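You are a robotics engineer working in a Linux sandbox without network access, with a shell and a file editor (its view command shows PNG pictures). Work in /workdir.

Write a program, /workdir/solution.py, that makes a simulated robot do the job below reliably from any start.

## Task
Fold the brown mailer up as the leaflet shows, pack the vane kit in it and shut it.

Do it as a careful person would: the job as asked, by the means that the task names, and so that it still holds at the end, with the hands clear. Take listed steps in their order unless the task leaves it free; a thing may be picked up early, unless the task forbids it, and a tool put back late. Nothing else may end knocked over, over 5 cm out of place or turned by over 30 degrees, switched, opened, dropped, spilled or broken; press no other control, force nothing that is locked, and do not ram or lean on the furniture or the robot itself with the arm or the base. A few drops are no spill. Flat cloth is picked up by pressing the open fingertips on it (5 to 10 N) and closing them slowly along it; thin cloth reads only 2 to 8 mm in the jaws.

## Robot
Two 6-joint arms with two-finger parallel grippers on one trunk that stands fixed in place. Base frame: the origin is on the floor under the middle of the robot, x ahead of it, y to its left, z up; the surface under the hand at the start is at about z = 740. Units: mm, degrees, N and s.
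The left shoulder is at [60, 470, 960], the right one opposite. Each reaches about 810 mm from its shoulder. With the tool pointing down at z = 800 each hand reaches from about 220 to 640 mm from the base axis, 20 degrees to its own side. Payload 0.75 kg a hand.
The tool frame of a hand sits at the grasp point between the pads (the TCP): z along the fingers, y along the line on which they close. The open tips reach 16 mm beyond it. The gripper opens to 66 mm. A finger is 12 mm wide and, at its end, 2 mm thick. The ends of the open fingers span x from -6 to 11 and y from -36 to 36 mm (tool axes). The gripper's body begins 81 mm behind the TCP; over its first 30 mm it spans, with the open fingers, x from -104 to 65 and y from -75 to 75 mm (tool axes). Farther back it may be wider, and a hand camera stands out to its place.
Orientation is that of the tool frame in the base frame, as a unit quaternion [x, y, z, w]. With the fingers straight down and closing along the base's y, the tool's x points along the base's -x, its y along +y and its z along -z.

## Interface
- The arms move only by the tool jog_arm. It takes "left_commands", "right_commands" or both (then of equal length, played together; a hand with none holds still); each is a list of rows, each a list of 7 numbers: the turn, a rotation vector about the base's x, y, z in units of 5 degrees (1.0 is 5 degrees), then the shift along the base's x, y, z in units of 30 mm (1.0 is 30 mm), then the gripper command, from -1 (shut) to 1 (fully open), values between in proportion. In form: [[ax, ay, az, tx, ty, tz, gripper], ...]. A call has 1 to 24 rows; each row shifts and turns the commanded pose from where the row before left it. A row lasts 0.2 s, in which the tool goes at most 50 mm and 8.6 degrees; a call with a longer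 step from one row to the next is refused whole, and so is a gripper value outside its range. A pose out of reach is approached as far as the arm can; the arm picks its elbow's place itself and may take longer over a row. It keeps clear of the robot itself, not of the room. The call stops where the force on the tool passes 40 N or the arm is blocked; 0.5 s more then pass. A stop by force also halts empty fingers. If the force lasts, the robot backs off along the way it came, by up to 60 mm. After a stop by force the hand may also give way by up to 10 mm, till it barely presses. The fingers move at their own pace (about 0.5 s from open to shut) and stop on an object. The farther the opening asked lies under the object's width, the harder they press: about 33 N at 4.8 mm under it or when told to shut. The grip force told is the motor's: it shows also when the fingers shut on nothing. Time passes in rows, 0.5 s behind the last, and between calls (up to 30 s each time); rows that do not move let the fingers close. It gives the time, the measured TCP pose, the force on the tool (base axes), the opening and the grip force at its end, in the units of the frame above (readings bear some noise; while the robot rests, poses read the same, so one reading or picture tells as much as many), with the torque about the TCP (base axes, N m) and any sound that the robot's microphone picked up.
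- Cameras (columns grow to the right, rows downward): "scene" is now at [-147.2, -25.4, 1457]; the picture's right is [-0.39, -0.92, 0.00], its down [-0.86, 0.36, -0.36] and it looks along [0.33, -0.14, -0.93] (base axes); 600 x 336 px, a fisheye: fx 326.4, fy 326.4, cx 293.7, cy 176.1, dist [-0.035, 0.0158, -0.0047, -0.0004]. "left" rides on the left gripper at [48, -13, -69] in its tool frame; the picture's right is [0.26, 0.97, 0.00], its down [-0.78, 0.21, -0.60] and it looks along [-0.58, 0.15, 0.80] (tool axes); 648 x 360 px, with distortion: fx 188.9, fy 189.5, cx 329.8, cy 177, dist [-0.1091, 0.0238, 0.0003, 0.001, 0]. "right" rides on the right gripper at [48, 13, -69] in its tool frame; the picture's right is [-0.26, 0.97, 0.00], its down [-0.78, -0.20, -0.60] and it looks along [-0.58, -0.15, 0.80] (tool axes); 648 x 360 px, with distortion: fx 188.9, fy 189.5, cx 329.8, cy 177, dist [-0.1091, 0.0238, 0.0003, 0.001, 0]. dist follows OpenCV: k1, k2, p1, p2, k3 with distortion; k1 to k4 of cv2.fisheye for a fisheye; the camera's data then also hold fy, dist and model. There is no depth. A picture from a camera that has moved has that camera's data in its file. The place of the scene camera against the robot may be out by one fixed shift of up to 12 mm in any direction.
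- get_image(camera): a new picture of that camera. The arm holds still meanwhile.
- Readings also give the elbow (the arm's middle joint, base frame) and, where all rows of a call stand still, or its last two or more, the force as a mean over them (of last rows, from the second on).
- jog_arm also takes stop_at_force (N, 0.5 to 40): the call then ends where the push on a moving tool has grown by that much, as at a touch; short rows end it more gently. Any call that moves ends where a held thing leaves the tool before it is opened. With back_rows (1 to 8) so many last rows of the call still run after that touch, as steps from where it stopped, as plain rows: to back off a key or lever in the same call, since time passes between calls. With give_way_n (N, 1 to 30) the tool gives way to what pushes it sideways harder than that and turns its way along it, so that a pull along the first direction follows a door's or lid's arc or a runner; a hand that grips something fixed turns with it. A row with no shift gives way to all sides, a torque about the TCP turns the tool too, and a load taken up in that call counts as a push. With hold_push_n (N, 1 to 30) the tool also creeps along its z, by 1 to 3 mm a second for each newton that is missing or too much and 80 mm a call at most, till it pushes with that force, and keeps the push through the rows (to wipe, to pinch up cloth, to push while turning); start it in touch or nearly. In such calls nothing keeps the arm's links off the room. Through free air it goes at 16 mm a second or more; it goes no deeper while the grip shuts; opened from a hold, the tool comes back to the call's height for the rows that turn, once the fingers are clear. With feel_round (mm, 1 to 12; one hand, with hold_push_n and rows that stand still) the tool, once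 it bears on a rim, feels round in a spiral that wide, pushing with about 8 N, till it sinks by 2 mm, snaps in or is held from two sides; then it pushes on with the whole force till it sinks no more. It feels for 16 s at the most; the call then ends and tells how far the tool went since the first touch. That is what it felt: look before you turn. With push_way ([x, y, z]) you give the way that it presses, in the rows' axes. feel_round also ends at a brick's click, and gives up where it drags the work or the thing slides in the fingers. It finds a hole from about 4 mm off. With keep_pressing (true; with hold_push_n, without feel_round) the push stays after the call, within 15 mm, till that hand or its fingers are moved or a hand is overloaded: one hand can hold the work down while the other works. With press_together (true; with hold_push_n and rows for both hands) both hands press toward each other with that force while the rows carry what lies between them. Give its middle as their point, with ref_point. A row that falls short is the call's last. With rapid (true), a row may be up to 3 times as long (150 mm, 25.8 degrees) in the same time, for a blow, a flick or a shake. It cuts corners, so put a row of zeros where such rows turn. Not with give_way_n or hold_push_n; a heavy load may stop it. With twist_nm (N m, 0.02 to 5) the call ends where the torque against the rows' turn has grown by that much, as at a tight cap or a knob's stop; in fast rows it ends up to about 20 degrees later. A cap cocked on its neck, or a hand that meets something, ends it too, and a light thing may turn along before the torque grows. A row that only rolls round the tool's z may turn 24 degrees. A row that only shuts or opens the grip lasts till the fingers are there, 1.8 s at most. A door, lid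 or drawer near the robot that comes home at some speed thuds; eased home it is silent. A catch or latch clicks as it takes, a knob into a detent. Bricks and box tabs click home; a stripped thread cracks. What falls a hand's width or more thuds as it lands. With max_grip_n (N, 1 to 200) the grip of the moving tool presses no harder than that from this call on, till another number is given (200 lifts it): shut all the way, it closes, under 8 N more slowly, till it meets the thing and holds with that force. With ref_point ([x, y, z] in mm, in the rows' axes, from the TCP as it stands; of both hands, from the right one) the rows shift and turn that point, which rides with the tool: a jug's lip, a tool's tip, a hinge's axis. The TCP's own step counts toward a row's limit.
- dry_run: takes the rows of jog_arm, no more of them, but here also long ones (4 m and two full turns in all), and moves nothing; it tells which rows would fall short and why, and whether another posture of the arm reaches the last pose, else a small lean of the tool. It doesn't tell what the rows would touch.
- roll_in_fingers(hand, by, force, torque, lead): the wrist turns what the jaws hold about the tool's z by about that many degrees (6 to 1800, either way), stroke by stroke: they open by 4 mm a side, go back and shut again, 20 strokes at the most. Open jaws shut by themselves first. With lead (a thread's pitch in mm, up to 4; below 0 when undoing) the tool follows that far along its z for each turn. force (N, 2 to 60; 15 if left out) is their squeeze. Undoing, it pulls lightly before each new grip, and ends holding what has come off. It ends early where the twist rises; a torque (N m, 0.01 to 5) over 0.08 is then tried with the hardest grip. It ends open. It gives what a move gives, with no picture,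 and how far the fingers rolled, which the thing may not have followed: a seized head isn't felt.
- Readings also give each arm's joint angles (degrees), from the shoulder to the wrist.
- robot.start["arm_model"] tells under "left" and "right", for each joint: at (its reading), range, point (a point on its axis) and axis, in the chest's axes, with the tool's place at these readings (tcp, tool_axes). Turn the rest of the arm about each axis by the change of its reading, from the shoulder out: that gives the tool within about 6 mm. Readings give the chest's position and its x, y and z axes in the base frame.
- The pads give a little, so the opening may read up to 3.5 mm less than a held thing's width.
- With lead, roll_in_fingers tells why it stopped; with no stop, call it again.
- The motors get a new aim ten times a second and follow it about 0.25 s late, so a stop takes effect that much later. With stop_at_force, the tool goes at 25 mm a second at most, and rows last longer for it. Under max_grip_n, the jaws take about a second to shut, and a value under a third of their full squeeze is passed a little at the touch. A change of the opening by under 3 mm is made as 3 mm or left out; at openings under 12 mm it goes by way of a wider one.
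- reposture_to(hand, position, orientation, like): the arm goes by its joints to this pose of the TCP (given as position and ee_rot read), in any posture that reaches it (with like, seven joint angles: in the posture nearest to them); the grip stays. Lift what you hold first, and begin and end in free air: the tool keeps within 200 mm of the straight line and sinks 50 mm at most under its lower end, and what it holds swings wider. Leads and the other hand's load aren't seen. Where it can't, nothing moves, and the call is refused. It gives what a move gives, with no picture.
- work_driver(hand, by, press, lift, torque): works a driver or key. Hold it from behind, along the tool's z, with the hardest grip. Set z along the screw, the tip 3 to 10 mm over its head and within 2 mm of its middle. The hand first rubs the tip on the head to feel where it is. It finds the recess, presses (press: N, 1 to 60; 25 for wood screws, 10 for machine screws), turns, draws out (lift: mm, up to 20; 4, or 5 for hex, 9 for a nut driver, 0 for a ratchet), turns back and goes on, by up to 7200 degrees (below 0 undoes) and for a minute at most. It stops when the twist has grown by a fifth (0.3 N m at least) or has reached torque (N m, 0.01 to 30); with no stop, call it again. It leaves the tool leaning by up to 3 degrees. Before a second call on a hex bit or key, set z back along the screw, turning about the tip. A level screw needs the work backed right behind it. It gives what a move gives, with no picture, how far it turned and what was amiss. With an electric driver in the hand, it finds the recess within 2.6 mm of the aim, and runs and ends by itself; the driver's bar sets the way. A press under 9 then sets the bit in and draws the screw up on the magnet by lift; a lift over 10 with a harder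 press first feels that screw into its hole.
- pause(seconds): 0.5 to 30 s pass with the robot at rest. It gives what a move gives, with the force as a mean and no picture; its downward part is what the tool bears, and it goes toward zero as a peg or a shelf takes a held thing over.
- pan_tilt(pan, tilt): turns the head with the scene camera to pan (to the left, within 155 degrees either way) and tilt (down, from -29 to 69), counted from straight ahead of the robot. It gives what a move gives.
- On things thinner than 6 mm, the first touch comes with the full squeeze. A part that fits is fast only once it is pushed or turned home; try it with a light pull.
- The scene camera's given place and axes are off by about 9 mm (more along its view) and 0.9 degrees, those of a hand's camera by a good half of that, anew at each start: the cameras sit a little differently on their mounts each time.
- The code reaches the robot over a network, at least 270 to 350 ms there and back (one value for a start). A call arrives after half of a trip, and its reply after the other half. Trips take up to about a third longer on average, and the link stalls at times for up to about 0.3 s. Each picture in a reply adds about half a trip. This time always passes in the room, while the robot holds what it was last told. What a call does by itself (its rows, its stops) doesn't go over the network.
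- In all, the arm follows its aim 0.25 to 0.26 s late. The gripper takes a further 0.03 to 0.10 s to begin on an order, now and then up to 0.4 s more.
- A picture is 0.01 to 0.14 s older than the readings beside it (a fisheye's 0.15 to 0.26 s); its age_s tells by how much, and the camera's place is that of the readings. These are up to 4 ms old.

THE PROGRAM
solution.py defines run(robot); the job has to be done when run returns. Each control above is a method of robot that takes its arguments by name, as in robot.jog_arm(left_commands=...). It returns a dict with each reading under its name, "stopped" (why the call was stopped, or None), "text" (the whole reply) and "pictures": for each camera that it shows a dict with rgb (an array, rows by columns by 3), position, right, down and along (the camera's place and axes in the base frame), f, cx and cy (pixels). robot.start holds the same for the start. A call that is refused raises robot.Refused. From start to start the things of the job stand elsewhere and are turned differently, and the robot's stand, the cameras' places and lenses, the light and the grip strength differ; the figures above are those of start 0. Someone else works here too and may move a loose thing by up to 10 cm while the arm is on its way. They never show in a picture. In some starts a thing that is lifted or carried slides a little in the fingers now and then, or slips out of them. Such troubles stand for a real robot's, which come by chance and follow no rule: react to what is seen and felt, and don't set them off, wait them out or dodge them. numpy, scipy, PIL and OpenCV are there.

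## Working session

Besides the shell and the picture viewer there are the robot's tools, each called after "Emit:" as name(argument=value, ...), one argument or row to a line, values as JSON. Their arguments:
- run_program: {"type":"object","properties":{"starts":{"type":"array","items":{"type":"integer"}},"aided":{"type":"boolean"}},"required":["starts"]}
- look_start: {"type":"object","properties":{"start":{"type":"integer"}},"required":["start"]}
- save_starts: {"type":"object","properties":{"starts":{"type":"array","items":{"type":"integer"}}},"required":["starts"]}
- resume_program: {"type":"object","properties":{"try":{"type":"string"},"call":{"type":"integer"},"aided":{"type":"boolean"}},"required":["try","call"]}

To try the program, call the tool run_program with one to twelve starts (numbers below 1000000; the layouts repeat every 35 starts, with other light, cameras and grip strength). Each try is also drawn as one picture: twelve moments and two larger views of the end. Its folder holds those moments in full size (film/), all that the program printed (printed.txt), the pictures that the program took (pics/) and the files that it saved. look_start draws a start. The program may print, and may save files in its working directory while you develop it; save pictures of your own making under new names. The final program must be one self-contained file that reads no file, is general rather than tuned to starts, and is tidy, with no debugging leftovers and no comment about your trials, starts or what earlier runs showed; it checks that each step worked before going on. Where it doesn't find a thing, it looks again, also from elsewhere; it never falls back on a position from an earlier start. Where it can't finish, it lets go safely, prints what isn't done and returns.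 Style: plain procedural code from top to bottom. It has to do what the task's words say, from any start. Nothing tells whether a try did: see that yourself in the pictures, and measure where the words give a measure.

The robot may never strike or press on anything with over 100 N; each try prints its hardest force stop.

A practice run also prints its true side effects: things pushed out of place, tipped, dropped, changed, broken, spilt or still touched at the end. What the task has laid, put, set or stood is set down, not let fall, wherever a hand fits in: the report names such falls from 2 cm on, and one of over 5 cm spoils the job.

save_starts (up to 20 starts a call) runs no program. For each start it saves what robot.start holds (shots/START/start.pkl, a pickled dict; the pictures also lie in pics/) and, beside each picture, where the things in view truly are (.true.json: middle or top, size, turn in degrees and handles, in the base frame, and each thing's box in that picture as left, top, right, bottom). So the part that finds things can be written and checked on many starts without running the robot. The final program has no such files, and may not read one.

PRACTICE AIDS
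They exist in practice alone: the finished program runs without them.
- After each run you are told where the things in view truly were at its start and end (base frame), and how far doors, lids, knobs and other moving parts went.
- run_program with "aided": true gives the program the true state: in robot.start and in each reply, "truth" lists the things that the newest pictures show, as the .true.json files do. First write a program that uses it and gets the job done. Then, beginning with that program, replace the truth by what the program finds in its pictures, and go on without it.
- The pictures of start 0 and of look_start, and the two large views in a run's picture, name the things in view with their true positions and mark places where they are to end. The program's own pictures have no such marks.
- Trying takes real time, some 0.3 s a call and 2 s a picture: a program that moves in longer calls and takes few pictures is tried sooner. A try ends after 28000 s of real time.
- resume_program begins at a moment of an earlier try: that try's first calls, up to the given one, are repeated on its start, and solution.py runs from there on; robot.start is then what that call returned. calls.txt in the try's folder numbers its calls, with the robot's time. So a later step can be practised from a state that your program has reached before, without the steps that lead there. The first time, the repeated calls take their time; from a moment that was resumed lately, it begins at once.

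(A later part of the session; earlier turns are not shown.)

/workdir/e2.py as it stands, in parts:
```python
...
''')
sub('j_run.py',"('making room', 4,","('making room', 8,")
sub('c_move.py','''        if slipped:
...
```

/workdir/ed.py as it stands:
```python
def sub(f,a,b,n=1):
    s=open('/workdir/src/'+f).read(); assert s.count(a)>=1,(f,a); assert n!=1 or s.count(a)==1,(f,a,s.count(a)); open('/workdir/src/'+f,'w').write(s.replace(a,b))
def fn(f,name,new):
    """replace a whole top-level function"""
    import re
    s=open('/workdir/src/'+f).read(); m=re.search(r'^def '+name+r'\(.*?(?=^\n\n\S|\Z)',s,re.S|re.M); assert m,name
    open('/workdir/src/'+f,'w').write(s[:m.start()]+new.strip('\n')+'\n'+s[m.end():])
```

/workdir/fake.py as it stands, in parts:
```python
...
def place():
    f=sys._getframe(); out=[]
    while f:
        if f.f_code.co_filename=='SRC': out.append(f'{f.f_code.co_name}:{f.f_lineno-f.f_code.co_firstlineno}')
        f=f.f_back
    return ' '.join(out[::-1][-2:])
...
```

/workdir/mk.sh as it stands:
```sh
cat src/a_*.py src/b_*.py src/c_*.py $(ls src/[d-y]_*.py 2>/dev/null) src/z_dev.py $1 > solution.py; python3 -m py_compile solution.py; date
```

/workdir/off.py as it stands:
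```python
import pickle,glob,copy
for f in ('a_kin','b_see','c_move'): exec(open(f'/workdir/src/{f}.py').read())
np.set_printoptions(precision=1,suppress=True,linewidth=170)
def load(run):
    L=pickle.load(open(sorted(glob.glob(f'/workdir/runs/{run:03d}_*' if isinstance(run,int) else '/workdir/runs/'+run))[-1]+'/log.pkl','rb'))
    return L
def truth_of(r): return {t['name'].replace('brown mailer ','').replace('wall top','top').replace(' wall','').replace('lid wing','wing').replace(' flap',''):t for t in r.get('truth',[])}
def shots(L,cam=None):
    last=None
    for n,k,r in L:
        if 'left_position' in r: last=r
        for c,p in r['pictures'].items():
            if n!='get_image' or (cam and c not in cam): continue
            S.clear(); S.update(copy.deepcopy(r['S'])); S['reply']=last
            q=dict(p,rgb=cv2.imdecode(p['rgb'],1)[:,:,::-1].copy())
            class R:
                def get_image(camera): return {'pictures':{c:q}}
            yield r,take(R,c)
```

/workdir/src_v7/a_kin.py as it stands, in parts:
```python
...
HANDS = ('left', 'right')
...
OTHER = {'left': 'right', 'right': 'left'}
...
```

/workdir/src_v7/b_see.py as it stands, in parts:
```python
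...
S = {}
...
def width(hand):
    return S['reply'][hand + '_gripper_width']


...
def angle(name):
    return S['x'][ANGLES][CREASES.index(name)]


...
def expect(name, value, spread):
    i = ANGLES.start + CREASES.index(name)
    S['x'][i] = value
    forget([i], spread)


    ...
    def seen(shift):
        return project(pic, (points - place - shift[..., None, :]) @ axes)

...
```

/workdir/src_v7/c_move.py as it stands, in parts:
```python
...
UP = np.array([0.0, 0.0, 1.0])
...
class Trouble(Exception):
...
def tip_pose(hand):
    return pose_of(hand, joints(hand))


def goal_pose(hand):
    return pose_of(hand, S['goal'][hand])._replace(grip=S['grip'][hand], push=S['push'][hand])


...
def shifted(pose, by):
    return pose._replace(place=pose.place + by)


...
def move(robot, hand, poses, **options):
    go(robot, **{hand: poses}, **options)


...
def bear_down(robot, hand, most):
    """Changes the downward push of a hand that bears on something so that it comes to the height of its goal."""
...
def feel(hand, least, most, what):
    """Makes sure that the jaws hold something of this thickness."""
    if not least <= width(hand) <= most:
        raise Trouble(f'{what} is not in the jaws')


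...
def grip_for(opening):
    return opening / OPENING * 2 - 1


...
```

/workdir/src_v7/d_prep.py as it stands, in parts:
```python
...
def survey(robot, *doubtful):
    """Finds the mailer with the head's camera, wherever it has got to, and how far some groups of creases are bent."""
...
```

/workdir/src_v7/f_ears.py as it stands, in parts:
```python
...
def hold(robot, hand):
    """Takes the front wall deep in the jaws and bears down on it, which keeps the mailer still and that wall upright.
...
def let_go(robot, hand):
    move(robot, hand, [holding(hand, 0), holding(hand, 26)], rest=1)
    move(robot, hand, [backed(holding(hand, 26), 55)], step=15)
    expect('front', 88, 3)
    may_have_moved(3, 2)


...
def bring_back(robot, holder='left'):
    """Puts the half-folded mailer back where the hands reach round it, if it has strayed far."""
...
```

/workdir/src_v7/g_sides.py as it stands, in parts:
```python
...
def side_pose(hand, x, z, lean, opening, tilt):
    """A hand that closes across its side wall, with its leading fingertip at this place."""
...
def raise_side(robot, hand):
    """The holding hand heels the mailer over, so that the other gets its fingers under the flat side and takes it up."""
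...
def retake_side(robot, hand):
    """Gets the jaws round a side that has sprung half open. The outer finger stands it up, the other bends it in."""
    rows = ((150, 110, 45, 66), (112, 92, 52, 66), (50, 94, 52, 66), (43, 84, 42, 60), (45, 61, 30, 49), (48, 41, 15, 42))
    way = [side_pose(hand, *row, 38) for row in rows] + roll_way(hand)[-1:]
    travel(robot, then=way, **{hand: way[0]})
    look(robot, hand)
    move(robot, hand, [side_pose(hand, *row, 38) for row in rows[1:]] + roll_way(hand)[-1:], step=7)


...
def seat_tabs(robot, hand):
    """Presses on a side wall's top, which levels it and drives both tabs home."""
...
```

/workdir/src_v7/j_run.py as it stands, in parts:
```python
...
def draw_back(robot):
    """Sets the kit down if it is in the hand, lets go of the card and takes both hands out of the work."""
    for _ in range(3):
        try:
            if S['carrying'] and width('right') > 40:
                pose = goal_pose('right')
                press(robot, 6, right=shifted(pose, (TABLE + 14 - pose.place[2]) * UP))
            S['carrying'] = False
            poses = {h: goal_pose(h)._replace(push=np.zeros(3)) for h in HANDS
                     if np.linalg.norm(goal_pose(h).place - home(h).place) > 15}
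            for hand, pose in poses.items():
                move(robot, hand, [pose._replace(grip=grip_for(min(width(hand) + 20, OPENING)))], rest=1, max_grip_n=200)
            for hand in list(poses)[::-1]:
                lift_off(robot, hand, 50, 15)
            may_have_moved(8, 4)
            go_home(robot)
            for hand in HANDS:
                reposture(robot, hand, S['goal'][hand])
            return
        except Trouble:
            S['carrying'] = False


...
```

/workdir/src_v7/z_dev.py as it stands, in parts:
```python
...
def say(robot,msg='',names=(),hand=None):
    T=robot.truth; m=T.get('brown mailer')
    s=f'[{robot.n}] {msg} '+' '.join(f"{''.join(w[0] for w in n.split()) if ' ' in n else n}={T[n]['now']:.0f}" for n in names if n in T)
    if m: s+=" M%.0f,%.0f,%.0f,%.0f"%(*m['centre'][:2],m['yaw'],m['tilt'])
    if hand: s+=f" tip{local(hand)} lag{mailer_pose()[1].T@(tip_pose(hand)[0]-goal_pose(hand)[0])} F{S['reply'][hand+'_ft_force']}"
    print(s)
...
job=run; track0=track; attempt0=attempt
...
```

```bash
cd /workdir && grep -n "def pinch_side" -A32 runs/074_start36/solution.py | head -60; cat > pin2.py <<'E'
import sys
from off import *
d=sys.argv[1]; L=pickle.load(open(f'runs/{d}/log.pkl','rb'))
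for n,k,r in L[1:]:
    if 'pinch_side' in ' '.join(r['where']) and sys.argv[2]+'_commands' in k:
        h=sys.argv[2]
        print(r['n'],np.round([(c[6]+1)*33 for c in k[h+'_commands']],1),{a:b for a,b in k.items() if 'commands' not in a},r[h+'_gripper_width'],r[h+'_gripper_force'],[l[:110] for l in r['text'].splitlines() if ':' not in l[:25]])
E
python3 pin2.py 074_start36 left | head -16; python3 pin2.py 075_start40 left; python3 pin2.py 075_start42 left;  python3 pin2.py 076_start43 right
```

```text
1258:def pinch_side(robot, hand):
1259-    """Pinches the inner wall in against the ears; the loosened jaws then wipe it down till its tabs stand in their slots."""
1260-    pinch = roll_way(hand)[-1]
1261-    move(robot, hand, [pinch], step=4, rest=2)
1262-    for grip, push in ((12, 22), (8, 16)):
1263-        move(robot, hand, [pinch], step=4, rest=1, max_grip_n=grip)
1264-        move(robot, hand, [pinch._replace(push=-push * UP)], step=4)
1265-    move(robot, hand, [goal_pose(hand)._replace(grip=grip_for(34))], rest=1, max_grip_n=200)
1266-    move(robot, hand, [shifted(pinch, z * UP)._replace(grip=grip_for(34)) for z in (0, 65)], step=13)
1267-
1268-
1269-def roll_side(robot, hand):
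1270-    """Rolls a side wall over its ears and pinches its inner wall in against them."""
1271-    names = [f'{hand} {part}' for part in ('outer', 'top', 'inner')]
1272-    survey(robot, names)
1273-    if angle(names[0]) > 78:
1274-        return
1275-    bring_back(robot)
1276-    hold(robot, OTHER[hand])
1277-    if angle(names[0]) < 25:
1278-        raise_side(robot, hand)
1279-    else:
1280-        retake_side(robot, hand)
1281-    move(robot, hand, roll_way(hand)[-3:-1], step=6)
1282-    for name in names:
1283-        expect(name, 90, 3)
1284-    pinch_side(robot, hand)
1285-    let_go(robot, OTHER[hand])
1286-    survey(robot, names)
1287-    if angle(names[0]) < 78:
1288-        raise Trouble(f'the {hand} side wall has sprung open')
1289-
1290-
--
1611:def pinch_side(robot,hand):
1612-    if 'exp' in S['done']: return pinch0(robot,hand)
1613-    S['done'].add('exp')
1614-    names=[f'{hand} {part}' for part in ('outer', 'top', 'inner')]
1615-    way=roll_way(hand)
1616-    def st(): T=robot.truth; return f"{T[names[1]]['now']:.0f}/{T[names[2]]['now']:.0f} w{width(hand)} g{S['reply'][hand+'_gripper_force']:.0f} z{local(hand)[2]:.0f} F{S['reply'][hand+'_ft_force'][2]:.0f}"
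1617-    for G,P in ((7,14),(10,22),(14,26)):
1618-        move(robot,hand,way[-1:],step=4,rest=2,max_grip_n=200); s=f'G{G} P{P}: '+st()
1619-        move(robot,hand,way[-1:],rest=1,max_grip_n=G); s+=' | '+st()
1620-        move(robot,hand,[way[-1]._replace(push=-P*UP)],step=4); s+=' | '+st()
1621-        robot.mark('X'+s)
1622-        if S['clicks']: break
1623-        move(robot,hand,[way[-1]._replace(push=-3*UP)],step=4,max_grip_n=200)
1624-        move(robot,hand,[way[-1]._replace(push=8*UP)],step=4)
1625-        move(robot,hand,[way[-1]._replace(grip=grip_for(14))],step=4,rest=1)
1626-    pinch0(robot,hand)
1627-def main(robot): job(robot)
242 [12.  0.  0.  0.] {'max_grip_n': 200} 8.4 22.1 ["left joints allow a turn about the tool's z of: [110.0, -240.0]"]
243 [0. 0. 0.] {'max_grip_n': 7} 8.4 22.1 ["left joints allow a turn about the tool's z of: [110.0, -240.0]"]
244 [0. 0. 0.] {} 8.4 22.3 ["left joints allow a turn about the tool's z of: [110.0, -240.0]"]
245 [0. 0. 0.] {'max_grip_n': 200} 8.4 22.1 ["left joints allow a turn about the tool's z of: [110.0, -240.0]"]
246 [0. 0. 0.] {} 8.4 22.1 ["left joints allow a turn about the tool's z of: [110.0, -240.0]"]
247 [ 7. 14. 14.] {} 14.6 0.8 ["left joints allow a turn about the tool's z of: [110.0, -240.0]"]
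248 [0. 0. 0.] {'max_grip_n': 200} 8.2 28.9 ["left joints allow a turn about the tool's z of: [110.0, -240.0]"]
249 [0. 0. 0.] {'max_grip_n': 10} 8.7 9.3 ["left joints allow a turn about the tool's z of: [110.0, -240.0]"]
250 [0. 0. 0. 0. 0.] {} 9.0 10.6 ["left joints allow a turn about the tool's z of: [110.0, -240.0]"]
251 [0. 0. 0. 0.] {'max_grip_n': 200} 8.2 29.4 ["left joints allow a turn about the tool's z of: [110.0, -240.0]"]
252 [0. 0. 0.] {} 8.4 29.1 ["left joints allow a turn about the tool's z of: [110.0, -240.0]"]
253 [ 7. 14. 14.] {} 13.8 0.1 ["left joints allow a turn about the tool's z of: [110.0, -240.0]"]
254 [0. 0. 0.] {'max_grip_n': 200} 8.4 29.0 ["left joints allow a turn about the tool's z of: [110.0, -240.0]"]
255 [0. 0. 0.] {'max_grip_n': 14} 8.7 15.9 ["left joints allow a turn about the tool's z of: [110.0, -240.0]"]
256 [0. 0. 0. 0. 0. 0.] {} 9.1 14.3 ["left joints allow a turn about the tool's z of: [110.0, -240.0]"]
257 [0. 0. 0. 0. 0. 0. 0. 0.] {} 8.7 13.3 ["left joints allow a turn about the tool's z of: [110.0, -240.0]"]
295 [30.5 27. ] {} 25.4 1.2 ["left joints allow a turn about the tool's z of: [100.0, -250.0]"]
296 [13.5  0.   0.   0. ] {} 8.2 22.8 ["left joints allow a turn about the tool's z of: [100.0, -240.0]"]
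297 [0. 0. 0.] {'max_grip_n': 12} 8.2 22.4 ["left joints allow a turn about the tool's z of: [100.0, -240.0]"]
298 [0. 0. 0. 0. 0.] {} 8.2 22.9 ["left joints allow a turn about the tool's z of: [100.0, -240.0]"]
299 [0. 0. 0. 0. 0. 0. 0.] {'max_grip_n': 8} 8.2 23.0 ["left joints allow a turn about the tool's z of: [100.0, -240.0]"]
300 [0. 0. 0. 0.] {} 8.2 23.0 ["left joints allow a turn about the tool's z of: [100.0, -240.0]"]
301 [ 0.  0.  0. 34. 34.] {'max_grip_n': 200} 34.3 0.0 ["left joints allow a turn about the tool's z of: [100.0, -240.0]"]
302 [34. 34. 34. 34. 34. 34. 34.] {} 34.3 0.0 ["left joints allow a turn about the tool's z of: [90.0, -260.0]"]
264 [30.5 27. ] {} 25.2 1.5 ["left joints allow a turn about the tool's z of: [100.0, -250.0]"]
265 [13.5  0.   0.   0. ] {} 8.4 18.2 ["left joints allow a turn about the tool's z of: [100.0, -240.0]"]
266 [0. 0. 0.] {'max_grip_n': 12} 8.6 11.2 ["left joints allow a turn about the tool's z of: [100.0, -240.0]"]
267 [0. 0. 0. 0. 0.] {} 9.4 12.9 ["left joints allow a turn about the tool's z of: [100.0, -240.0]"]
268 [ 0.  0.  0.  0. 34. 34.] {'max_grip_n': 200} 34.3 0.1 ["left joints allow a turn about the tool's z of: [100.0, -240.0]"]
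269 [34. 34. 34. 34. 34. 34. 34.] {} 34.3 0.1 ["left joints allow a turn about the tool's z of: [90.0, -260.0]"]
299 [30.5 27. ] {} 25.2 1.2 ["right joints allow a turn about the tool's z of: [240.0, -100.0]"]
300 [27.] {} 25.2 1.3 ["right joints allow a turn about the tool's z of: [240.0, -100.0]"]
301 [13.5  0.   0.   0. ] {} 8.7 21.1 ["right joints allow a turn about the tool's z of: [240.0, -100.0]"]
302 [0. 0. 0. 0.] {'max_grip_n': 12} 8.4 20.8 ["right joints allow a turn about the tool's z of: [240.0, -100.0]"]
303 [0. 0. 0. 0. 0.] {} 8.4 20.6 ["right joints allow a turn about the tool's z of: [240.0, -100.0]"]
304 [0. 0. 0. 0. 0. 0. 0.] {'max_grip_n': 8} 8.4 21.4 ["right joints allow a turn about the tool's z of: [240.0, -100.0]"]
305 [0. 0. 0. 0.] {} 8.4 20.9 ["right joints allow a turn about the tool's z of: [240.0, -100.0]"]
306 [ 0.  0.  0. 34. 34.] {'max_grip_n': 200} 33.6 0.0 ["right joints allow a turn about the tool's z of: [240.0, -100.0]"]
307 [34. 34. 34. 34. 34. 34. 34.] {} 33.6 0.0 ["right joints allow a turn about the tool's z of: [250.0, -90.0]"]
```

```bash
cd /workdir && cp -r src src_v7b && python3 - <<'E'
from ed import *
fn('g_sides.py','pinch_side','''
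def wipe_down(robot, hand):
    """The jaws loosen and wipe the inner wall down till its tabs stand in their slots. Then they open a little."""
    def here(**changes):
        pose = goal_pose(hand)
        return pose._replace(place=np.r_[pose.place[:2], tip_pose(hand).place[2]], push=0 * UP)._replace(**changes)

    for grip, push in ((12, 22), (8, 16)):
        if S['clicks'] < 2:
            move(robot, hand, [here()], step=4, rest=2, max_grip_n=grip)
            move(robot, hand, [here(push=-push * UP)], step=4)
    move(robot, hand, [here(push=-4 * UP), here(grip=grip_for(15))], step=5, rest=1, max_grip_n=200)


def pinch_side(robot, hand):
    """Pinches the inner wall in against the ears, low enough to make its tabs slide over the base, and wipes it down.
    Where the tabs do not click, the jaws take a fresh grip."""
    for height in (20, 15, 11):
        move(robot, hand, [side_pose(hand, 65, height, 0, 27, 38)], step=6)
        bear_down(robot, hand, 14)
        pinch = side_pose(hand, 80.5, height - 1, 0, 9.5, 38)
        move(robot, hand, [pinch], step=4, rest=2)
        if width(hand) < 11:
            break
    feel(hand, 5, 25, 'the side wall')
    wipe_down(robot, hand)
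    for _ in range(2):
        if S['clicks'] < 2:
            move(robot, hand, [pinch._replace(grip=grip_for(15))], step=5)
            move(robot, hand, [pinch], rest=2)
            wipe_down(robot, hand)
    move(robot, hand, [goal_pose(hand)._replace(grip=grip_for(34))], rest=1)
    move(robot, hand, [shifted(goal_pose(hand), 72 * UP)], step=13)
''')
fn('g_sides.py','roll_side','''
def roll_side(robot, hand):
    """Rolls a side wall over its ears and pinches its inner wall in against them, unless its tabs have clicked already."""
    names = [f'{hand} {part}' for part in ('outer', 'top', 'inner')]
    survey(robot, names)
    if angle(names[0]) < 78:
        S['clicks'] = 0
    if S['clicks'] >= 2:
        return
    bring_back(robot, OTHER[hand])
    hold(robot, OTHER[hand])
    if angle(names[0]) < 25:
        raise_side(robot, hand)
    else:
        retake_side(robot, hand)
    for name in names:
        expect(name, 90, 3)
    pinch_side(robot, hand)
    let_go(robot, OTHER[hand])
    survey(robot, names)
    if angle(names[0]) < 78:
        raise Trouble(f'the {hand} side wall has sprung open')
''')
s=open('src/g_sides.py').read()
s+='''

def fold_side(robot, hand):
    roll_side(robot, hand)
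    seat_tabs(robot, hand)
'''
open('src/g_sides.py','w').write(s)
sub('g_sides.py','"""Gets the jaws round a side that has sprung half open. The outer finger stands it up, the other bends it in."""','"""Gets the jaws round a side that is half open or not locked. The outer finger stands it up, the other bends it in."""')
sub('j_run.py','''    for hand in HANDS:
        steps += [(f'the {hand} side wall', 6, roll_side, hand), (f'the {hand} tabs', 2, seat_tabs, hand)]
''','''    steps += [(f'the {hand} side wall', 8, fold_side, hand) for hand in HANDS]
''')
E
grep -n "clicks" src/*.py; cat runs/087_start111/pics/000_scene.json | head -c 400; echo; cat runs/087_start122/pics/000_scene.json | head -c 400; echo; cat src/h_pack.py src/i_lid.py
```

```text
src/b_see.py:15:             goal={}, sent={}, lead={}, trail={}, push={}, grip={}, clicks=0, mishaps=0, done=set(), carrying=False)
src/c_move.py:88:    S['clicks'] += ' '.join(re.findall('heard:.*', reply['text'])).count('click')
src/g_sides.py:69:        if S['clicks'] < 2:
src/g_sides.py:88:        if S['clicks'] < 2:
src/g_sides.py:101:        S['clicks'] = 0
src/g_sides.py:102:    if S['clicks'] >= 2:
src/g_sides.py:133:        if S['clicks'] >= 2:
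{"position": [-146.1, -22.3, 1457.0], "right": [-0.3446, -0.9387, 0.0], "down": [-0.8749, 0.3212, -0.3624], "along": [0.3402, -0.1249, -0.932], "f": 326.4, "cx": 293.7, "cy": 176.1, "fy": 326.4, "dist": [-0.035, 0.0158, -0.0047, -0.0004], "model": "fisheye", "age_s": 0.237}
{"position": [-153.3, 36.9, 1457.2], "right": [0.5656, -0.8247, 0.0], "down": [-0.7679, -0.5267, -0.3645], "along": [0.3006, 0.2062, -0.9312], "f": 326.4, "cx": 293.7, "cy": 176.1, "fy": 326.4, "dist": [-0.035, 0.0158, -0.0047, -0.0004], "model": "fisheye", "age_s": 0.175}


# ---------------------------------------------------------------- the kit

def steady(robot, hand, force):
    """Bears on the outer edge of a side wall's top, which keeps the mailer still and leaves its inside free."""
    def top():
        return at(-SIDE[hand] * x, -5, 61, inward(hand), 62, grip=grip_for(60))

    for x in (86 + S['mishaps'] % 3, 84, 81.5):
        travel(robot, then=[top()], **{hand: shifted(backed(top(), 40), 20 * UP)})
        look(robot, hand)
        move(robot, hand, [shifted(top(), 12 * UP)], step=13)
        settle(robot, hand, 1.2)
        try:
            return press(robot, force, 4.5, **{hand: top()})
        except Trouble:
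            lift_off(robot, hand, 15, 15)
    raise Trouble('the hand finds no hold on the side wall')


def kit_pose(kit, height, grip=1.0):
    """The right hand over the kit, closing across its width."""
    return Pose(np.r_[kit[:2], TABLE + height], axes(90 + wrap(kit[2] - 90, 180), 15), grip)


def packing(y, z, grip=None):
    """The right hand over the base, leaning away from the lid."""
    return at(8, y, z, 180, 15, 0, -5, grip=grip)


def is_packed(kit):
    origin, frame = mailer_pose()
    x, y = (kit[:2] - origin[:2]) @ frame[:2, :2]
    return abs(x) < 45 and abs(y) < 32


def pick_kit(robot, kit):
    travel(robot, then=[kit_pose(kit, 10), packing(4, 15)], right=kit_pose(kit, 90))
    near = find_kit(take(robot, 'right'))
    if near is None and S['mishaps'] > 1:
        near = kit
    if near is None or np.linalg.norm(near[:2] - kit[:2]) > 45:
        raise Trouble('the vane kit is not where it was')
    move(robot, 'right', [kit_pose(near, 45)])
    settle(robot, 'right', 1.5)
    move(robot, 'right', [kit_pose(near, 10)], step=13)
    settle(robot, 'right')
    move(robot, 'right', [kit_pose(near, 10, -1.0)], rest=1, max_grip_n=15)
    feel('right', 42, 53, 'the vane kit')
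    S['carrying'] = True
    move(robot, 'right', [kit_pose(near, 28, -1.0)], step=12)


def pack_kit(robot):
    """Takes the kit low over the table to the mailer's side, lifts it in and sets it down on the base."""
    survey(robot)
    bring_back(robot)
    kit = look_for_kit(robot)
    if not is_packed(kit):
        steady(robot, 'left', 13)
        pick_kit(robot, kit)
        over = packing(-25, 88, -1.0)
        beside = shifted(over, mailer_pose()[1] @ [185, 0, 0])
        travel(robot, then=[over, packing(4, 15)], right=shifted(beside, -60 * UP))
        feel('right', 42, 53, 'the vane kit')
        move(robot, 'right', [beside, over, packing(-20, 78), packing(3, 72)], step=20)
        feel('right', 42, 53, 'the vane kit')
        settle(robot, 'right')
        move(robot, 'right', [packing(3, 14), packing(3, 14)._replace(push=-3 * UP)], step=8)
        move(robot, 'right', [packing(3, 14, grip_for(56))], rest=1, max_grip_n=200)
        S['carrying'] = False
        move(robot, 'right', [packing(3, 40), packing(-3, 62), packing(-25, 85)], step=12)
        lift_off(robot, 'left')
        survey(robot)
        if not is_packed(look_for_kit(robot)):
            raise Trouble('the vane kit is not in the mailer')
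    S['done'].add('kit')


# ---------------------------------------------------------------- the lid

def fold_wing(robot, hand):
    """The other hand holds the lid from above meanwhile."""
    holder = OTHER[hand]

    def astride(opening, rise=0):
        return at(SIDE[holder] * (12 - rise / 2), plane, 143 + rise, inward(holder), 20 + rise / 4, grip=grip_for(opening))

    survey(robot)
    bring_back(robot)
    plane = lid_plane(143)
    travel(robot, then=[astride(0)], **{holder: astride(44, 80)})
    look(robot, holder)
    plane = lid_plane(143)
    move(robot, holder, [astride(44, 75), astride(36)], step=15)
    settle(robot, holder)
    move(robot, holder, [astride(0)], rest=2)
    feel(holder, 1, 5, 'the lid')
    move(robot, holder, [astride(0)._replace(push=-5 * UP)], step=6)
    may_have_moved(3, 1.5)
    expect('lid', angle('lid'), 2)
    if f'{hand} wing' not in S['done']:
        fold_flap(robot, hand, 'wing')
    plane = (tip_pose(holder).place - mailer_pose()[0]) @ mailer_pose()[1][:, 1]
    move(robot, holder, [astride(0), astride(30)], rest=1)
    move(robot, holder, [astride(30, 80)], step=15)
    may_have_moved(3, 2)


def tuck_grip(lid, tuck, opening=0.0, radius=19.0, tilt=17.0):
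    """The right hand astride the tuck flap, at this radius from its crease, for given bends of lid and flap."""
    origin, frame = mailer_pose()
    place = [-19, 53, 54.25] + rx(lid) @ [0, 0, 101.6] + rx(lid + tuck) @ [0, 0, radius]
    return Pose(origin + frame @ place, frame @ rx(lid + tuck) @ axes(180, tilt), grip_for(opening))


def bend_tuck(robot):
    """The right hand takes the tuck flap from above and turns it forward while the lid leans back."""
    bends = [(0, 0), (-3, 25), (-10, 50), (-20, 75), (-32, 100), (-42, 116), (-50, 130)]
    travel(robot, then=[tuck_grip(*b) for b in bends], right=tuck_grip(0, 0, 44, 75, 32))
    look(robot, 'right')
    first = angle('lid'), angle('tuck')
    move(robot, 'right', [tuck_grip(*first, 44, 65, 30), tuck_grip(*first, 36)], step=15)
    settle(robot, 'right')
    move(robot, 'right', [tuck_grip(*first)], rest=2)
    feel('right', 1, 5, 'the tuck flap')
    move(robot, 'right', [tuck_grip(*b) for b in bends if b[1] > first[1] + 10], step=7)
    wait(robot, 8)
    expect('lid', -17, 6)
    expect('tuck', 75, 5)
    feel('right', 1, 5, 'the tuck flap')
    move(robot, 'right', [tuck_grip(*b) for b in ((-35, 108), (-22, 88), (-12, 76))], step=10)
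    move(robot, 'right', [tuck_grip(-12, 76, 24)], rest=1)
    move(robot, 'right', [tuck_grip(-12, 76, 24, 62)], step=12)


# the lid's bend; how far from the tuck flap the rear fingertip bears on it; the hand's turn, opening and push
SHUT = ((-8, 20, 0, 66), (20, 20, 0, 66), (42, 21, 0, 66), (48, 27, 0, 64), (48, 35, 0, 51), (49, 38, 3, 42), (52, 38, 8, 35),
        (62, 38, 17, 35, 1), (68, 38, 21, 36, 1), (74, 38, 24, 37, 2), (77, 36, 12, 41, 2), (79, 32, 6, 58, 2), (84, 28, 3, 60, 3))


def over_lid(lid, inset, turn, opening, push=0.0, tilt=17.0):
    """The right hand astride the corner between lid and tuck flap, with its rear fingertip on the lid."""
    origin, frame = mailer_pose()
    place = [-15, 53, 54.25] + rx(lid) @ [0, CARD / 2, 101.6 - inset] + rx(turn) @ [0, -opening / 2, 1.5]
    return Pose(origin + frame @ place, frame @ rx(turn) @ axes(180, tilt), grip_for(opening), -push * UP)


def lower_lid(robot):
    """One finger brings the lid down while the other keeps the tuck flap bent so far that it goes in behind the front wall."""
    travel(robot, then=[over_lid(*row) for row in SHUT], right=shifted(over_lid(0, 20, 0, 66, tilt=32), 70 * UP))
    look(robot, 'right')
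    first = min(angle('lid') - 10, 40)
    move(robot, 'right', [shifted(over_lid(first, 20, 0, 66, tilt=32), 62 * UP), over_lid(first, 20, 0, 66)], step=15)
    way = [over_lid(*row) for row in SHUT if row[0] > first]
    expect('lid', 35, 12)
    move(robot, 'right', way[:-9], step=10)
    settle(robot, 'right')
    for pose in way[-9:-3]:
        move(robot, 'right', [pose], step=6)
    if tip_pose('right').place[2] > goal_pose('right').place[2] + 5:
        move(robot, 'right', way[-5:-10:-1], step=6)
        raise Trouble('the tuck flap does not go in')
    for pose in way[-3:]:
        move(robot, 'right', [pose], step=6)


def is_shut(robot):
    """Looks at the lid and its tuck flap from the side."""
    go_home(robot)
    view = at(215, -12, 70, 180, 35, grip=1.0)
    travel(robot, then=[view], right=shifted(view, 90 * UP))
    move(robot, 'right', [view])
    pic = take(robot, 'right')
    may_have_moved(8, 3)
    track(pic)
    for _ in range(2):
        for name in ('lid', 'tuck'):
            find_bend(pic, [name])
        may_have_moved(4, 2)
        share = track(pic)
    go_home(robot)
    if share < 0.55:
        raise Trouble('the lid is not to be seen')
    return angle('lid') > 85 and angle('tuck') > 60


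def shut_lid(robot):
    """Bends the tuck flap, brings the lid down and presses it home. The front wall is a handle only while the lid is up."""
    survey(robot, ['lid'], ['tuck'])
    if angle('lid') < 45:
        bring_back(robot)
    if is_shut(robot):
        return
    if angle('tuck') < 50 and angle('lid') < 20:
        steady(robot, 'left', 18)
        bend_tuck(robot)
        lift_off(robot, 'left', 15, 15)
        may_have_moved(5, 2)
    steady(robot, 'left', 18)
    if angle('lid') > 62 and angle('lid') + angle('tuck') > 158:
        travel(robot, then=[over_lid(*SHUT[-1])], right=shifted(over_lid(*SHUT[-1][:4]), 70 * UP))
    else:
        lower_lid(robot)
    press(robot, 12, right=over_lid(90, 28, 3, 60))
    expect('lid', 89, 3)
    expect('tuck', 88, 4)
    wait(robot, 5)
    lift_off(robot, 'right', 40, 0)
    lift_off(robot, 'left')
    if not is_shut(robot):
        raise Trouble('the lid has sprung open')
```

```bash
cd /workdir && cat > t_wipe.py <<'E'
def main(robot):
    global wipe_down, move
    c=np.array(robot.start['pictures']['scene']['position'][:2])
    natural=min(np.linalg.norm(c-p) for p in ([-146.1,-22.3],[-153.3,36.9]))<0.5
    mode='natural' if natural else ('nowipe','nowipe','stuck')[int(round(robot.start['left_position'][0]))%3]
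    print('mode',mode)
    real=wipe_down; seen=set()
    def fake(robot,hand):
        def here(**changes):
            pose = goal_pose(hand)
            return pose._replace(place=np.r_[pose.place[:2], tip_pose(hand).place[2]], push=0 * UP)._replace(**changes)
        if mode=='nowipe' and S['mishaps']==0:
            S['clicks']+=10; return move(robot, hand, [here(push=6*UP), here(grip=grip_for(15))], step=5, rest=1, max_grip_n=200)
        if mode=='stuck' and hand not in seen:
            seen.add(hand)
            move(robot, hand, [here(push=-16 * UP)], step=4)
            return move(robot, hand, [here(push=-4 * UP), here(grip=grip_for(15))], step=5, rest=1, max_grip_n=200)
        real(robot,hand)
    wipe_down=fake
    global seat_tabs
    seat0=seat_tabs
    def seat(robot,hand):
        S['clicks']%=10
        say(robot,f'{hand} clicks {S["clicks"]}',[f'{hand} {p}' for p in ('outer','top','inner')]+['back'])
        seat0(robot,hand)
    seat_tabs=seat
    job(robot)
E
sh mk.sh t_wipe.py
```

```text
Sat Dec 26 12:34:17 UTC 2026
```

Emit:
run_program(
  starts=[111,122,40,41,43,45,53,58,63,73,87,95],
  aided=true,
)

```text
start 111: the program ran to its end; ended at 1043 s after 504 calls; force stops 0; side effects: none; picture: runs/088_start111/film.png
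truly, at the start (base frame, mm): brown mailer middle [320.0, 171.0, 741.0], turned -94.0 degrees; vane kit middle [383.0, -142.0, 753.0], turned -114.0 degrees; brown mailer inside top [324.0, 171.0, 743.0], turned -94.0 degrees; brown mailer left inner wall middle [332.0, 345.0, 741.0], turned to 0.0 degrees (shut 90.0, open 0.0); brown mailer left wall top middle [330.0, 316.0, 741.0], turned to 0.0 degrees (shut 90.0, open 0.0); brown mailer left outer wall middle [328.0, 286.0, 741.0], turned to -0.0 degrees (shut 90.0, open 0.0); brown mailer left back ear middle [405.0, 274.0, 741.0], turned to 0.0 degrees (shut 90.0, open 0.0); brown mailer left front ear middle [250.0, 284.0, 741.0], turned to -0.0 degrees (shut 90.0, open 0.0); brown mailer left lid wing middle [484.0, 257.0, 741.0], turned to 0.0 degrees (shut 90.0, open 0.0); brown mailer right inner wall middle [309.0, -3.0, 741.0], turned to 0.0 degrees (shut 90.0, open 0.0); brown mailer right wall top middle [311.0, 27.0, 741.0], turned to 0.0 degrees (shut 90.0, open 0.0); brown mailer right outer wall middle [313.0, 56.0, 741.0], turned to -0.0 degrees (shut 90.0, open 0.0); brown mailer back wall middle [399.0, 166.0, 741.0], turned to -0.0 degrees (shut 90.0, open 0.0); brown mailer right front ear middle [236.0, 69.0, 741.0], turned to -0.0 degrees (shut 90.0, open 0.0); brown mailer right back ear middle [391.0, 59.0, 741.0], turned to 0.0 degrees (shut 90.0, open 0.0); brown mailer lid middle [477.0, 161.0, 741.0], turned to -0.0 degrees (shut 90.0, open 0.0)
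truly, at the end (base frame, mm): brown mailer middle [383.0, -7.0, 741.0], turned -97.0 degrees; vane kit middle [388.0, -13.0, 756.0], turned -98.0 degrees; brown mailer right wall top middle [372.0, -91.0, 795.0], turned to 86.4 degrees (shut 90.0, open 0.0); brown mailer left wall top middle [393.0, 78.0, 795.0], turned to 85.1 degrees (shut 90.0, open 0.0); brown mailer right outer wall middle [372.0, -95.0, 768.0], turned to 89.5 degrees (shut 90.0, open 0.0); brown mailer right front ear middle [342.0, -87.0, 767.0], turned to 89.4 degrees (shut 90.0, open 0.0); brown mailer right inner wall middle [372.0, -87.0, 769.0], turned to 92.8 degrees (shut 90.0, open 0.0); brown mailer left outer wall middle [394.0, 81.0, 768.0], turned to 89.5 degrees (shut 90.0, open 0.0); brown mailer left lid wing middle [393.0, 69.0, 773.0], turned to 91.5 degrees (shut 90.0, open 0.0); brown mailer lid middle [383.0, -7.0, 792.0], turned to 91.3 degrees (shut 90.0, open 0.0); brown mailer front wall middle [330.0, 0.0, 768.0], turned to 89.2 degrees (shut 90.0, open 0.0); brown mailer tuck flap middle [333.0, 0.0, 767.0], turned to 88.2 degrees (shut 90.0, open 0.0)
truly, parts that move: brown mailer left inner wall turns from 90 (shut) to 0 (open) degrees: 0 at the start, 0 to 110.2 on the way, 94.1 at the end; brown mailer left wall top turns from 90 (shut) to 0 (open) degrees: 0 at the start, -0.3 to 93.5 on the way, 85.1 at the end; brown mailer left outer wall turns from 90 (shut) to 0 (open) degrees: -0 at the start, -0.1 to 90.8 on the way, 89.5 at the end; brown mailer left back ear turns from 90 (shut) to 0 (open) degrees: 0 at the start, -25 to 172 on the way, 90.1 at the end; brown mailer left front ear turns from 90 (shut) to 0 (open) degrees: -0 at the start, -25.3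 to 172 on the way, 89.4 at the end; brown mailer left lid wing turns from 90 (shut) to 0 (open) degrees: 0 at the start, 0 to 172 on the way, 91.5 at the end; brown mailer right inner wall turns from 90 (shut) to 0 (open) degrees: 0 at the start, 0 to 109.1 on the way, 92.8 at the end; brown mailer right wall top turns from 90 (shut) to 0 (open) degrees: 0 at the start, 0 to 99.4 on the way, 86.4 at the end
mode natural
[274] left clicks 2 lo=90 lt=80 li=99 back=88 M381,-7,-92,0
[317] right clicks 2 ro=90 rt=81 ri=98 back=89 M381,-5,-92,0
[435] shut_lid: the tuck flap does not go in
The mailer is folded, packed and shut.

start 122: the program ran to its end; ended at 994 s after 477 calls; force stops 0; side effects: none; picture: runs/088_start122/film.png
truly, at the start (base frame, mm): brown mailer middle [389.0, 182.0, 741.0], turned -6.0 degrees; vane kit middle [281.0, -64.0, 753.0], turned -124.0 degrees; brown mailer inside top [389.0, 185.0, 743.0], turned -6.0 degrees; brown mailer tuck flap middle [412.0, 410.0, 741.0], turned to -0.0 degrees (shut 90.0, open 0.0); brown mailer lid middle [405.0, 337.0, 741.0], turned to -0.0 degrees (shut 90.0, open 0.0); brown mailer right lid wing middle [501.0, 328.0, 741.0], turned to 0.0 degrees (shut 90.0, open 0.0); brown mailer left front ear middle [274.0, 115.0, 741.0], turned to -0.0 degrees (shut 90.0, open 0.0); brown mailer front wall middle [381.0, 103.0, 741.0], turned to 0.0 degrees (shut 90.0, open 0.0); brown mailer left lid wing middle [309.0, 348.0, 741.0], turned to 0.0 degrees (shut 90.0, open 0.0); brown mailer back wall middle [397.0, 260.0, 741.0], turned to -0.0 degrees (shut 90.0, open 0.0); brown mailer right back ear middle [504.0, 248.0, 741.0], turned to 0.0 degrees (shut 90.0, open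 0.0); brown mailer left outer wall middle [275.0, 193.0, 741.0], turned to -0.0 degrees (shut 90.0, open 0.0); brown mailer left wall top middle [245.0, 196.0, 741.0], turned to 0.0 degrees (shut 90.0, open 0.0); brown mailer left back ear middle [290.0, 270.0, 741.0], turned to 0.0 degrees (shut 90.0, open 0.0); brown mailer left inner wall middle [216.0, 199.0, 741.0], turned to 0.0 degrees (shut 90.0, open 0.0); brown mailer right front ear middle [488.0, 93.0, 741.0], turned to -0.0 degrees (shut 90.0, open 0.0)
truly, at the end (base frame, mm): brown mailer middle [363.0, -3.0, 741.0], turned -89.0 degrees; vane kit middle [366.0, -5.0, 756.0], turned -93.0 degrees; brown mailer right wall top middle [365.0, -88.0, 795.0], turned to 86.2 degrees (shut 90.0, open 0.0); brown mailer left wall top middle [362.0, 82.0, 795.0], turned to 86.8 degrees (shut 90.0, open 0.0); brown mailer right outer wall middle [365.0, -91.0, 768.0], turned to 89.5 degrees (shut 90.0, open 0.0); brown mailer right front ear middle [335.0, -88.0, 767.0], turned to 89.4 degrees (shut 90.0, open 0.0); brown mailer right inner wall middle [365.0, -84.0, 769.0], turned to 93.1 degrees (shut 90.0, open 0.0); brown mailer right lid wing middle [365.0, -79.0, 773.0], turned to 91.1 degrees (shut 90.0, open 0.0); brown mailer left outer wall middle [362.0, 86.0, 768.0], turned to 89.5 degrees (shut 90.0, open 0.0); brown mailer left inner wall middle [362.0, 79.0, 769.0], turned to 92.4 degrees (shut 90.0, open 0.0); brown mailer left lid wing middle [363.0, 74.0, 773.0], turned to 90.9 degrees (shut 90.0, open 0.0); brown mailer lid middle [364.0, -3.0, 792.0], turned to 91.3 degrees (shut 90.0, open 0.0); brown mailer front wall middle [310.0, -4.0, 768.0], turned to 89.1 degrees (shut 90.0, open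 0.0); brown mailer tuck flap middle [314.0, -4.0, 767.0], turned to 88.2 degrees (shut 90.0, open 0.0); brown mailer back wall middle [415.0, -2.0, 768.0], turned to 91.3 degrees (shut 90.0, open 0.0)
truly, parts that move: brown mailer tuck flap turns from 90 (shut) to 0 (open) degrees: -0 at the start, -0 to 128.9 on the way, 88.2 at the end; brown mailer lid turns from 90 (shut) to 0 (open) degrees: -0 at the start, -46 to 91.3 on the way, 91.3 at the end; brown mailer right lid wing turns from 90 (shut) to 0 (open) degrees: 0 at the start, -11.1 to 172 on the way, 91.1 at the end; brown mailer left front ear turns from 90 (shut) to 0 (open) degrees: -0 at the start, -38.2 to 172 on the way, 89.4 at the end; brown mailer front wall turns from 90 (shut) to 0 (open) degrees: 0 at the start, 0 to 150.9 on the way, 89.1 at the end; brown mailer left lid wing turns from 90 (shut) to 0 (open) degrees: 0 at the start, 0 to 172 on the way, 90.9 at the end; brown mailer back wall turns from 90 (shut) to 0 (open) degrees: -0 at the start, -0.1 to 146.1 on the way, 91.3 at the end; brown mailer right back ear turns from 90 (shut) to 0 (open) degrees: 0 at the start, -23.5 to 172 on the way, 89.5 at the end
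mode natural
[280] left clicks 2 lo=90 lt=81 li=98 back=88 M379,-1,-92,0
[325] right clicks 2 ro=90 rt=82 ri=98 back=89 M377,1,-92,0
The mailer is folded, packed and shut.

start 40: the program ran to its end; ended at 1119 s after 542 calls; force stops 0; side effects: none; picture: runs/088_start40/film.png
truly, at the start (base frame, mm): brown mailer middle [296.0, 237.0, 741.0], turned -97.0 degrees; vane kit middle [292.0, -147.0, 753.0], turned -160.0 degrees; brown mailer inside top [300.0, 237.0, 743.0], turned -97.0 degrees; brown mailer right inner wall middle [274.0, 64.0, 741.0], turned to 0.0 degrees (shut 90.0, open 0.0); brown mailer right back ear middle [359.0, 120.0, 741.0], turned to 0.0 degrees (shut 90.0, open 0.0); brown mailer right wall top middle [278.0, 93.0, 741.0], turned to 0.0 degrees (shut 90.0, open 0.0); brown mailer right outer wall middle [282.0, 123.0, 741.0], turned to -0.0 degrees (shut 90.0, open 0.0); brown mailer right lid wing middle [440.0, 121.0, 741.0], turned to 0.0 degrees (shut 90.0, open 0.0); brown mailer left back ear middle [387.0, 334.0, 741.0], turned to 0.0 degrees (shut 90.0, open 0.0); brown mailer left wall top middle [315.0, 381.0, 741.0], turned to 0.0 degrees (shut 90.0, open 0.0); brown mailer left inner wall middle [319.0, 410.0, 741.0], turned to 0.0 degrees (shut 90.0, open 0.0); brown mailer left outer wall middle [311.0, 351.0, 741.0], turned to -0.0 degrees (shut 90.0, open 0.0); brown mailer back wall middle [375.0, 227.0, 741.0], turned to -0.0 degrees (shut 90.0, open 0.0); brown mailer left lid wing middle [465.0, 312.0, 741.0], turned to 0.0 degrees (shut 90.0, open 0.0); brown mailer lid middle [452.0, 217.0, 741.0], turned to -0.0 degrees (shut 90.0, open 0.0); brown mailer left front ear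 middle [233.0, 354.0, 741.0], turned to -0.0 degrees (shut 90.0, open 0.0)
truly, at the end (base frame, mm): brown mailer middle [376.0, 1.0, 741.0], turned -91.0 degrees; vane kit middle [378.0, 1.0, 756.0], turned 84.0 degrees; brown mailer right wall top middle [375.0, -84.0, 795.0], turned to 86.0 degrees (shut 90.0, open 0.0); brown mailer left wall top middle [377.0, 87.0, 795.0], turned to 86.4 degrees (shut 90.0, open 0.0); brown mailer right outer wall middle [375.0, -87.0, 768.0], turned to 89.5 degrees (shut 90.0, open 0.0); brown mailer right front ear middle [345.0, -83.0, 767.0], turned to 89.4 degrees (shut 90.0, open 0.0); brown mailer left outer wall middle [377.0, 90.0, 768.0], turned to 89.5 degrees (shut 90.0, open 0.0); brown mailer right inner wall middle [375.0, -80.0, 769.0], turned to 93.2 degrees (shut 90.0, open 0.0); brown mailer right lid wing middle [376.0, -76.0, 773.0], turned to 89.6 degrees (shut 90.0, open 0.0); brown mailer left lid wing middle [377.0, 78.0, 773.0], turned to 91.2 degrees (shut 90.0, open 0.0); brown mailer right back ear middle [404.0, -84.0, 766.0], turned to 89.5 degrees (shut 90.0, open 0.0); brown mailer lid middle [377.0, 1.0, 792.0], turned to 91.3 degrees (shut 90.0, open 0.0); brown mailer front wall middle [323.0, 2.0, 768.0], turned to 89.2 degrees (shut 90.0, open 0.0); brown mailer tuck flap middle [326.0, 2.0, 767.0], turned to 88.2 degrees (shut 90.0, open 0.0); brown mailer back wall middle [428.0, 1.0, 768.0], turned to 91.3 degrees (shut 90.0, open 0.0)
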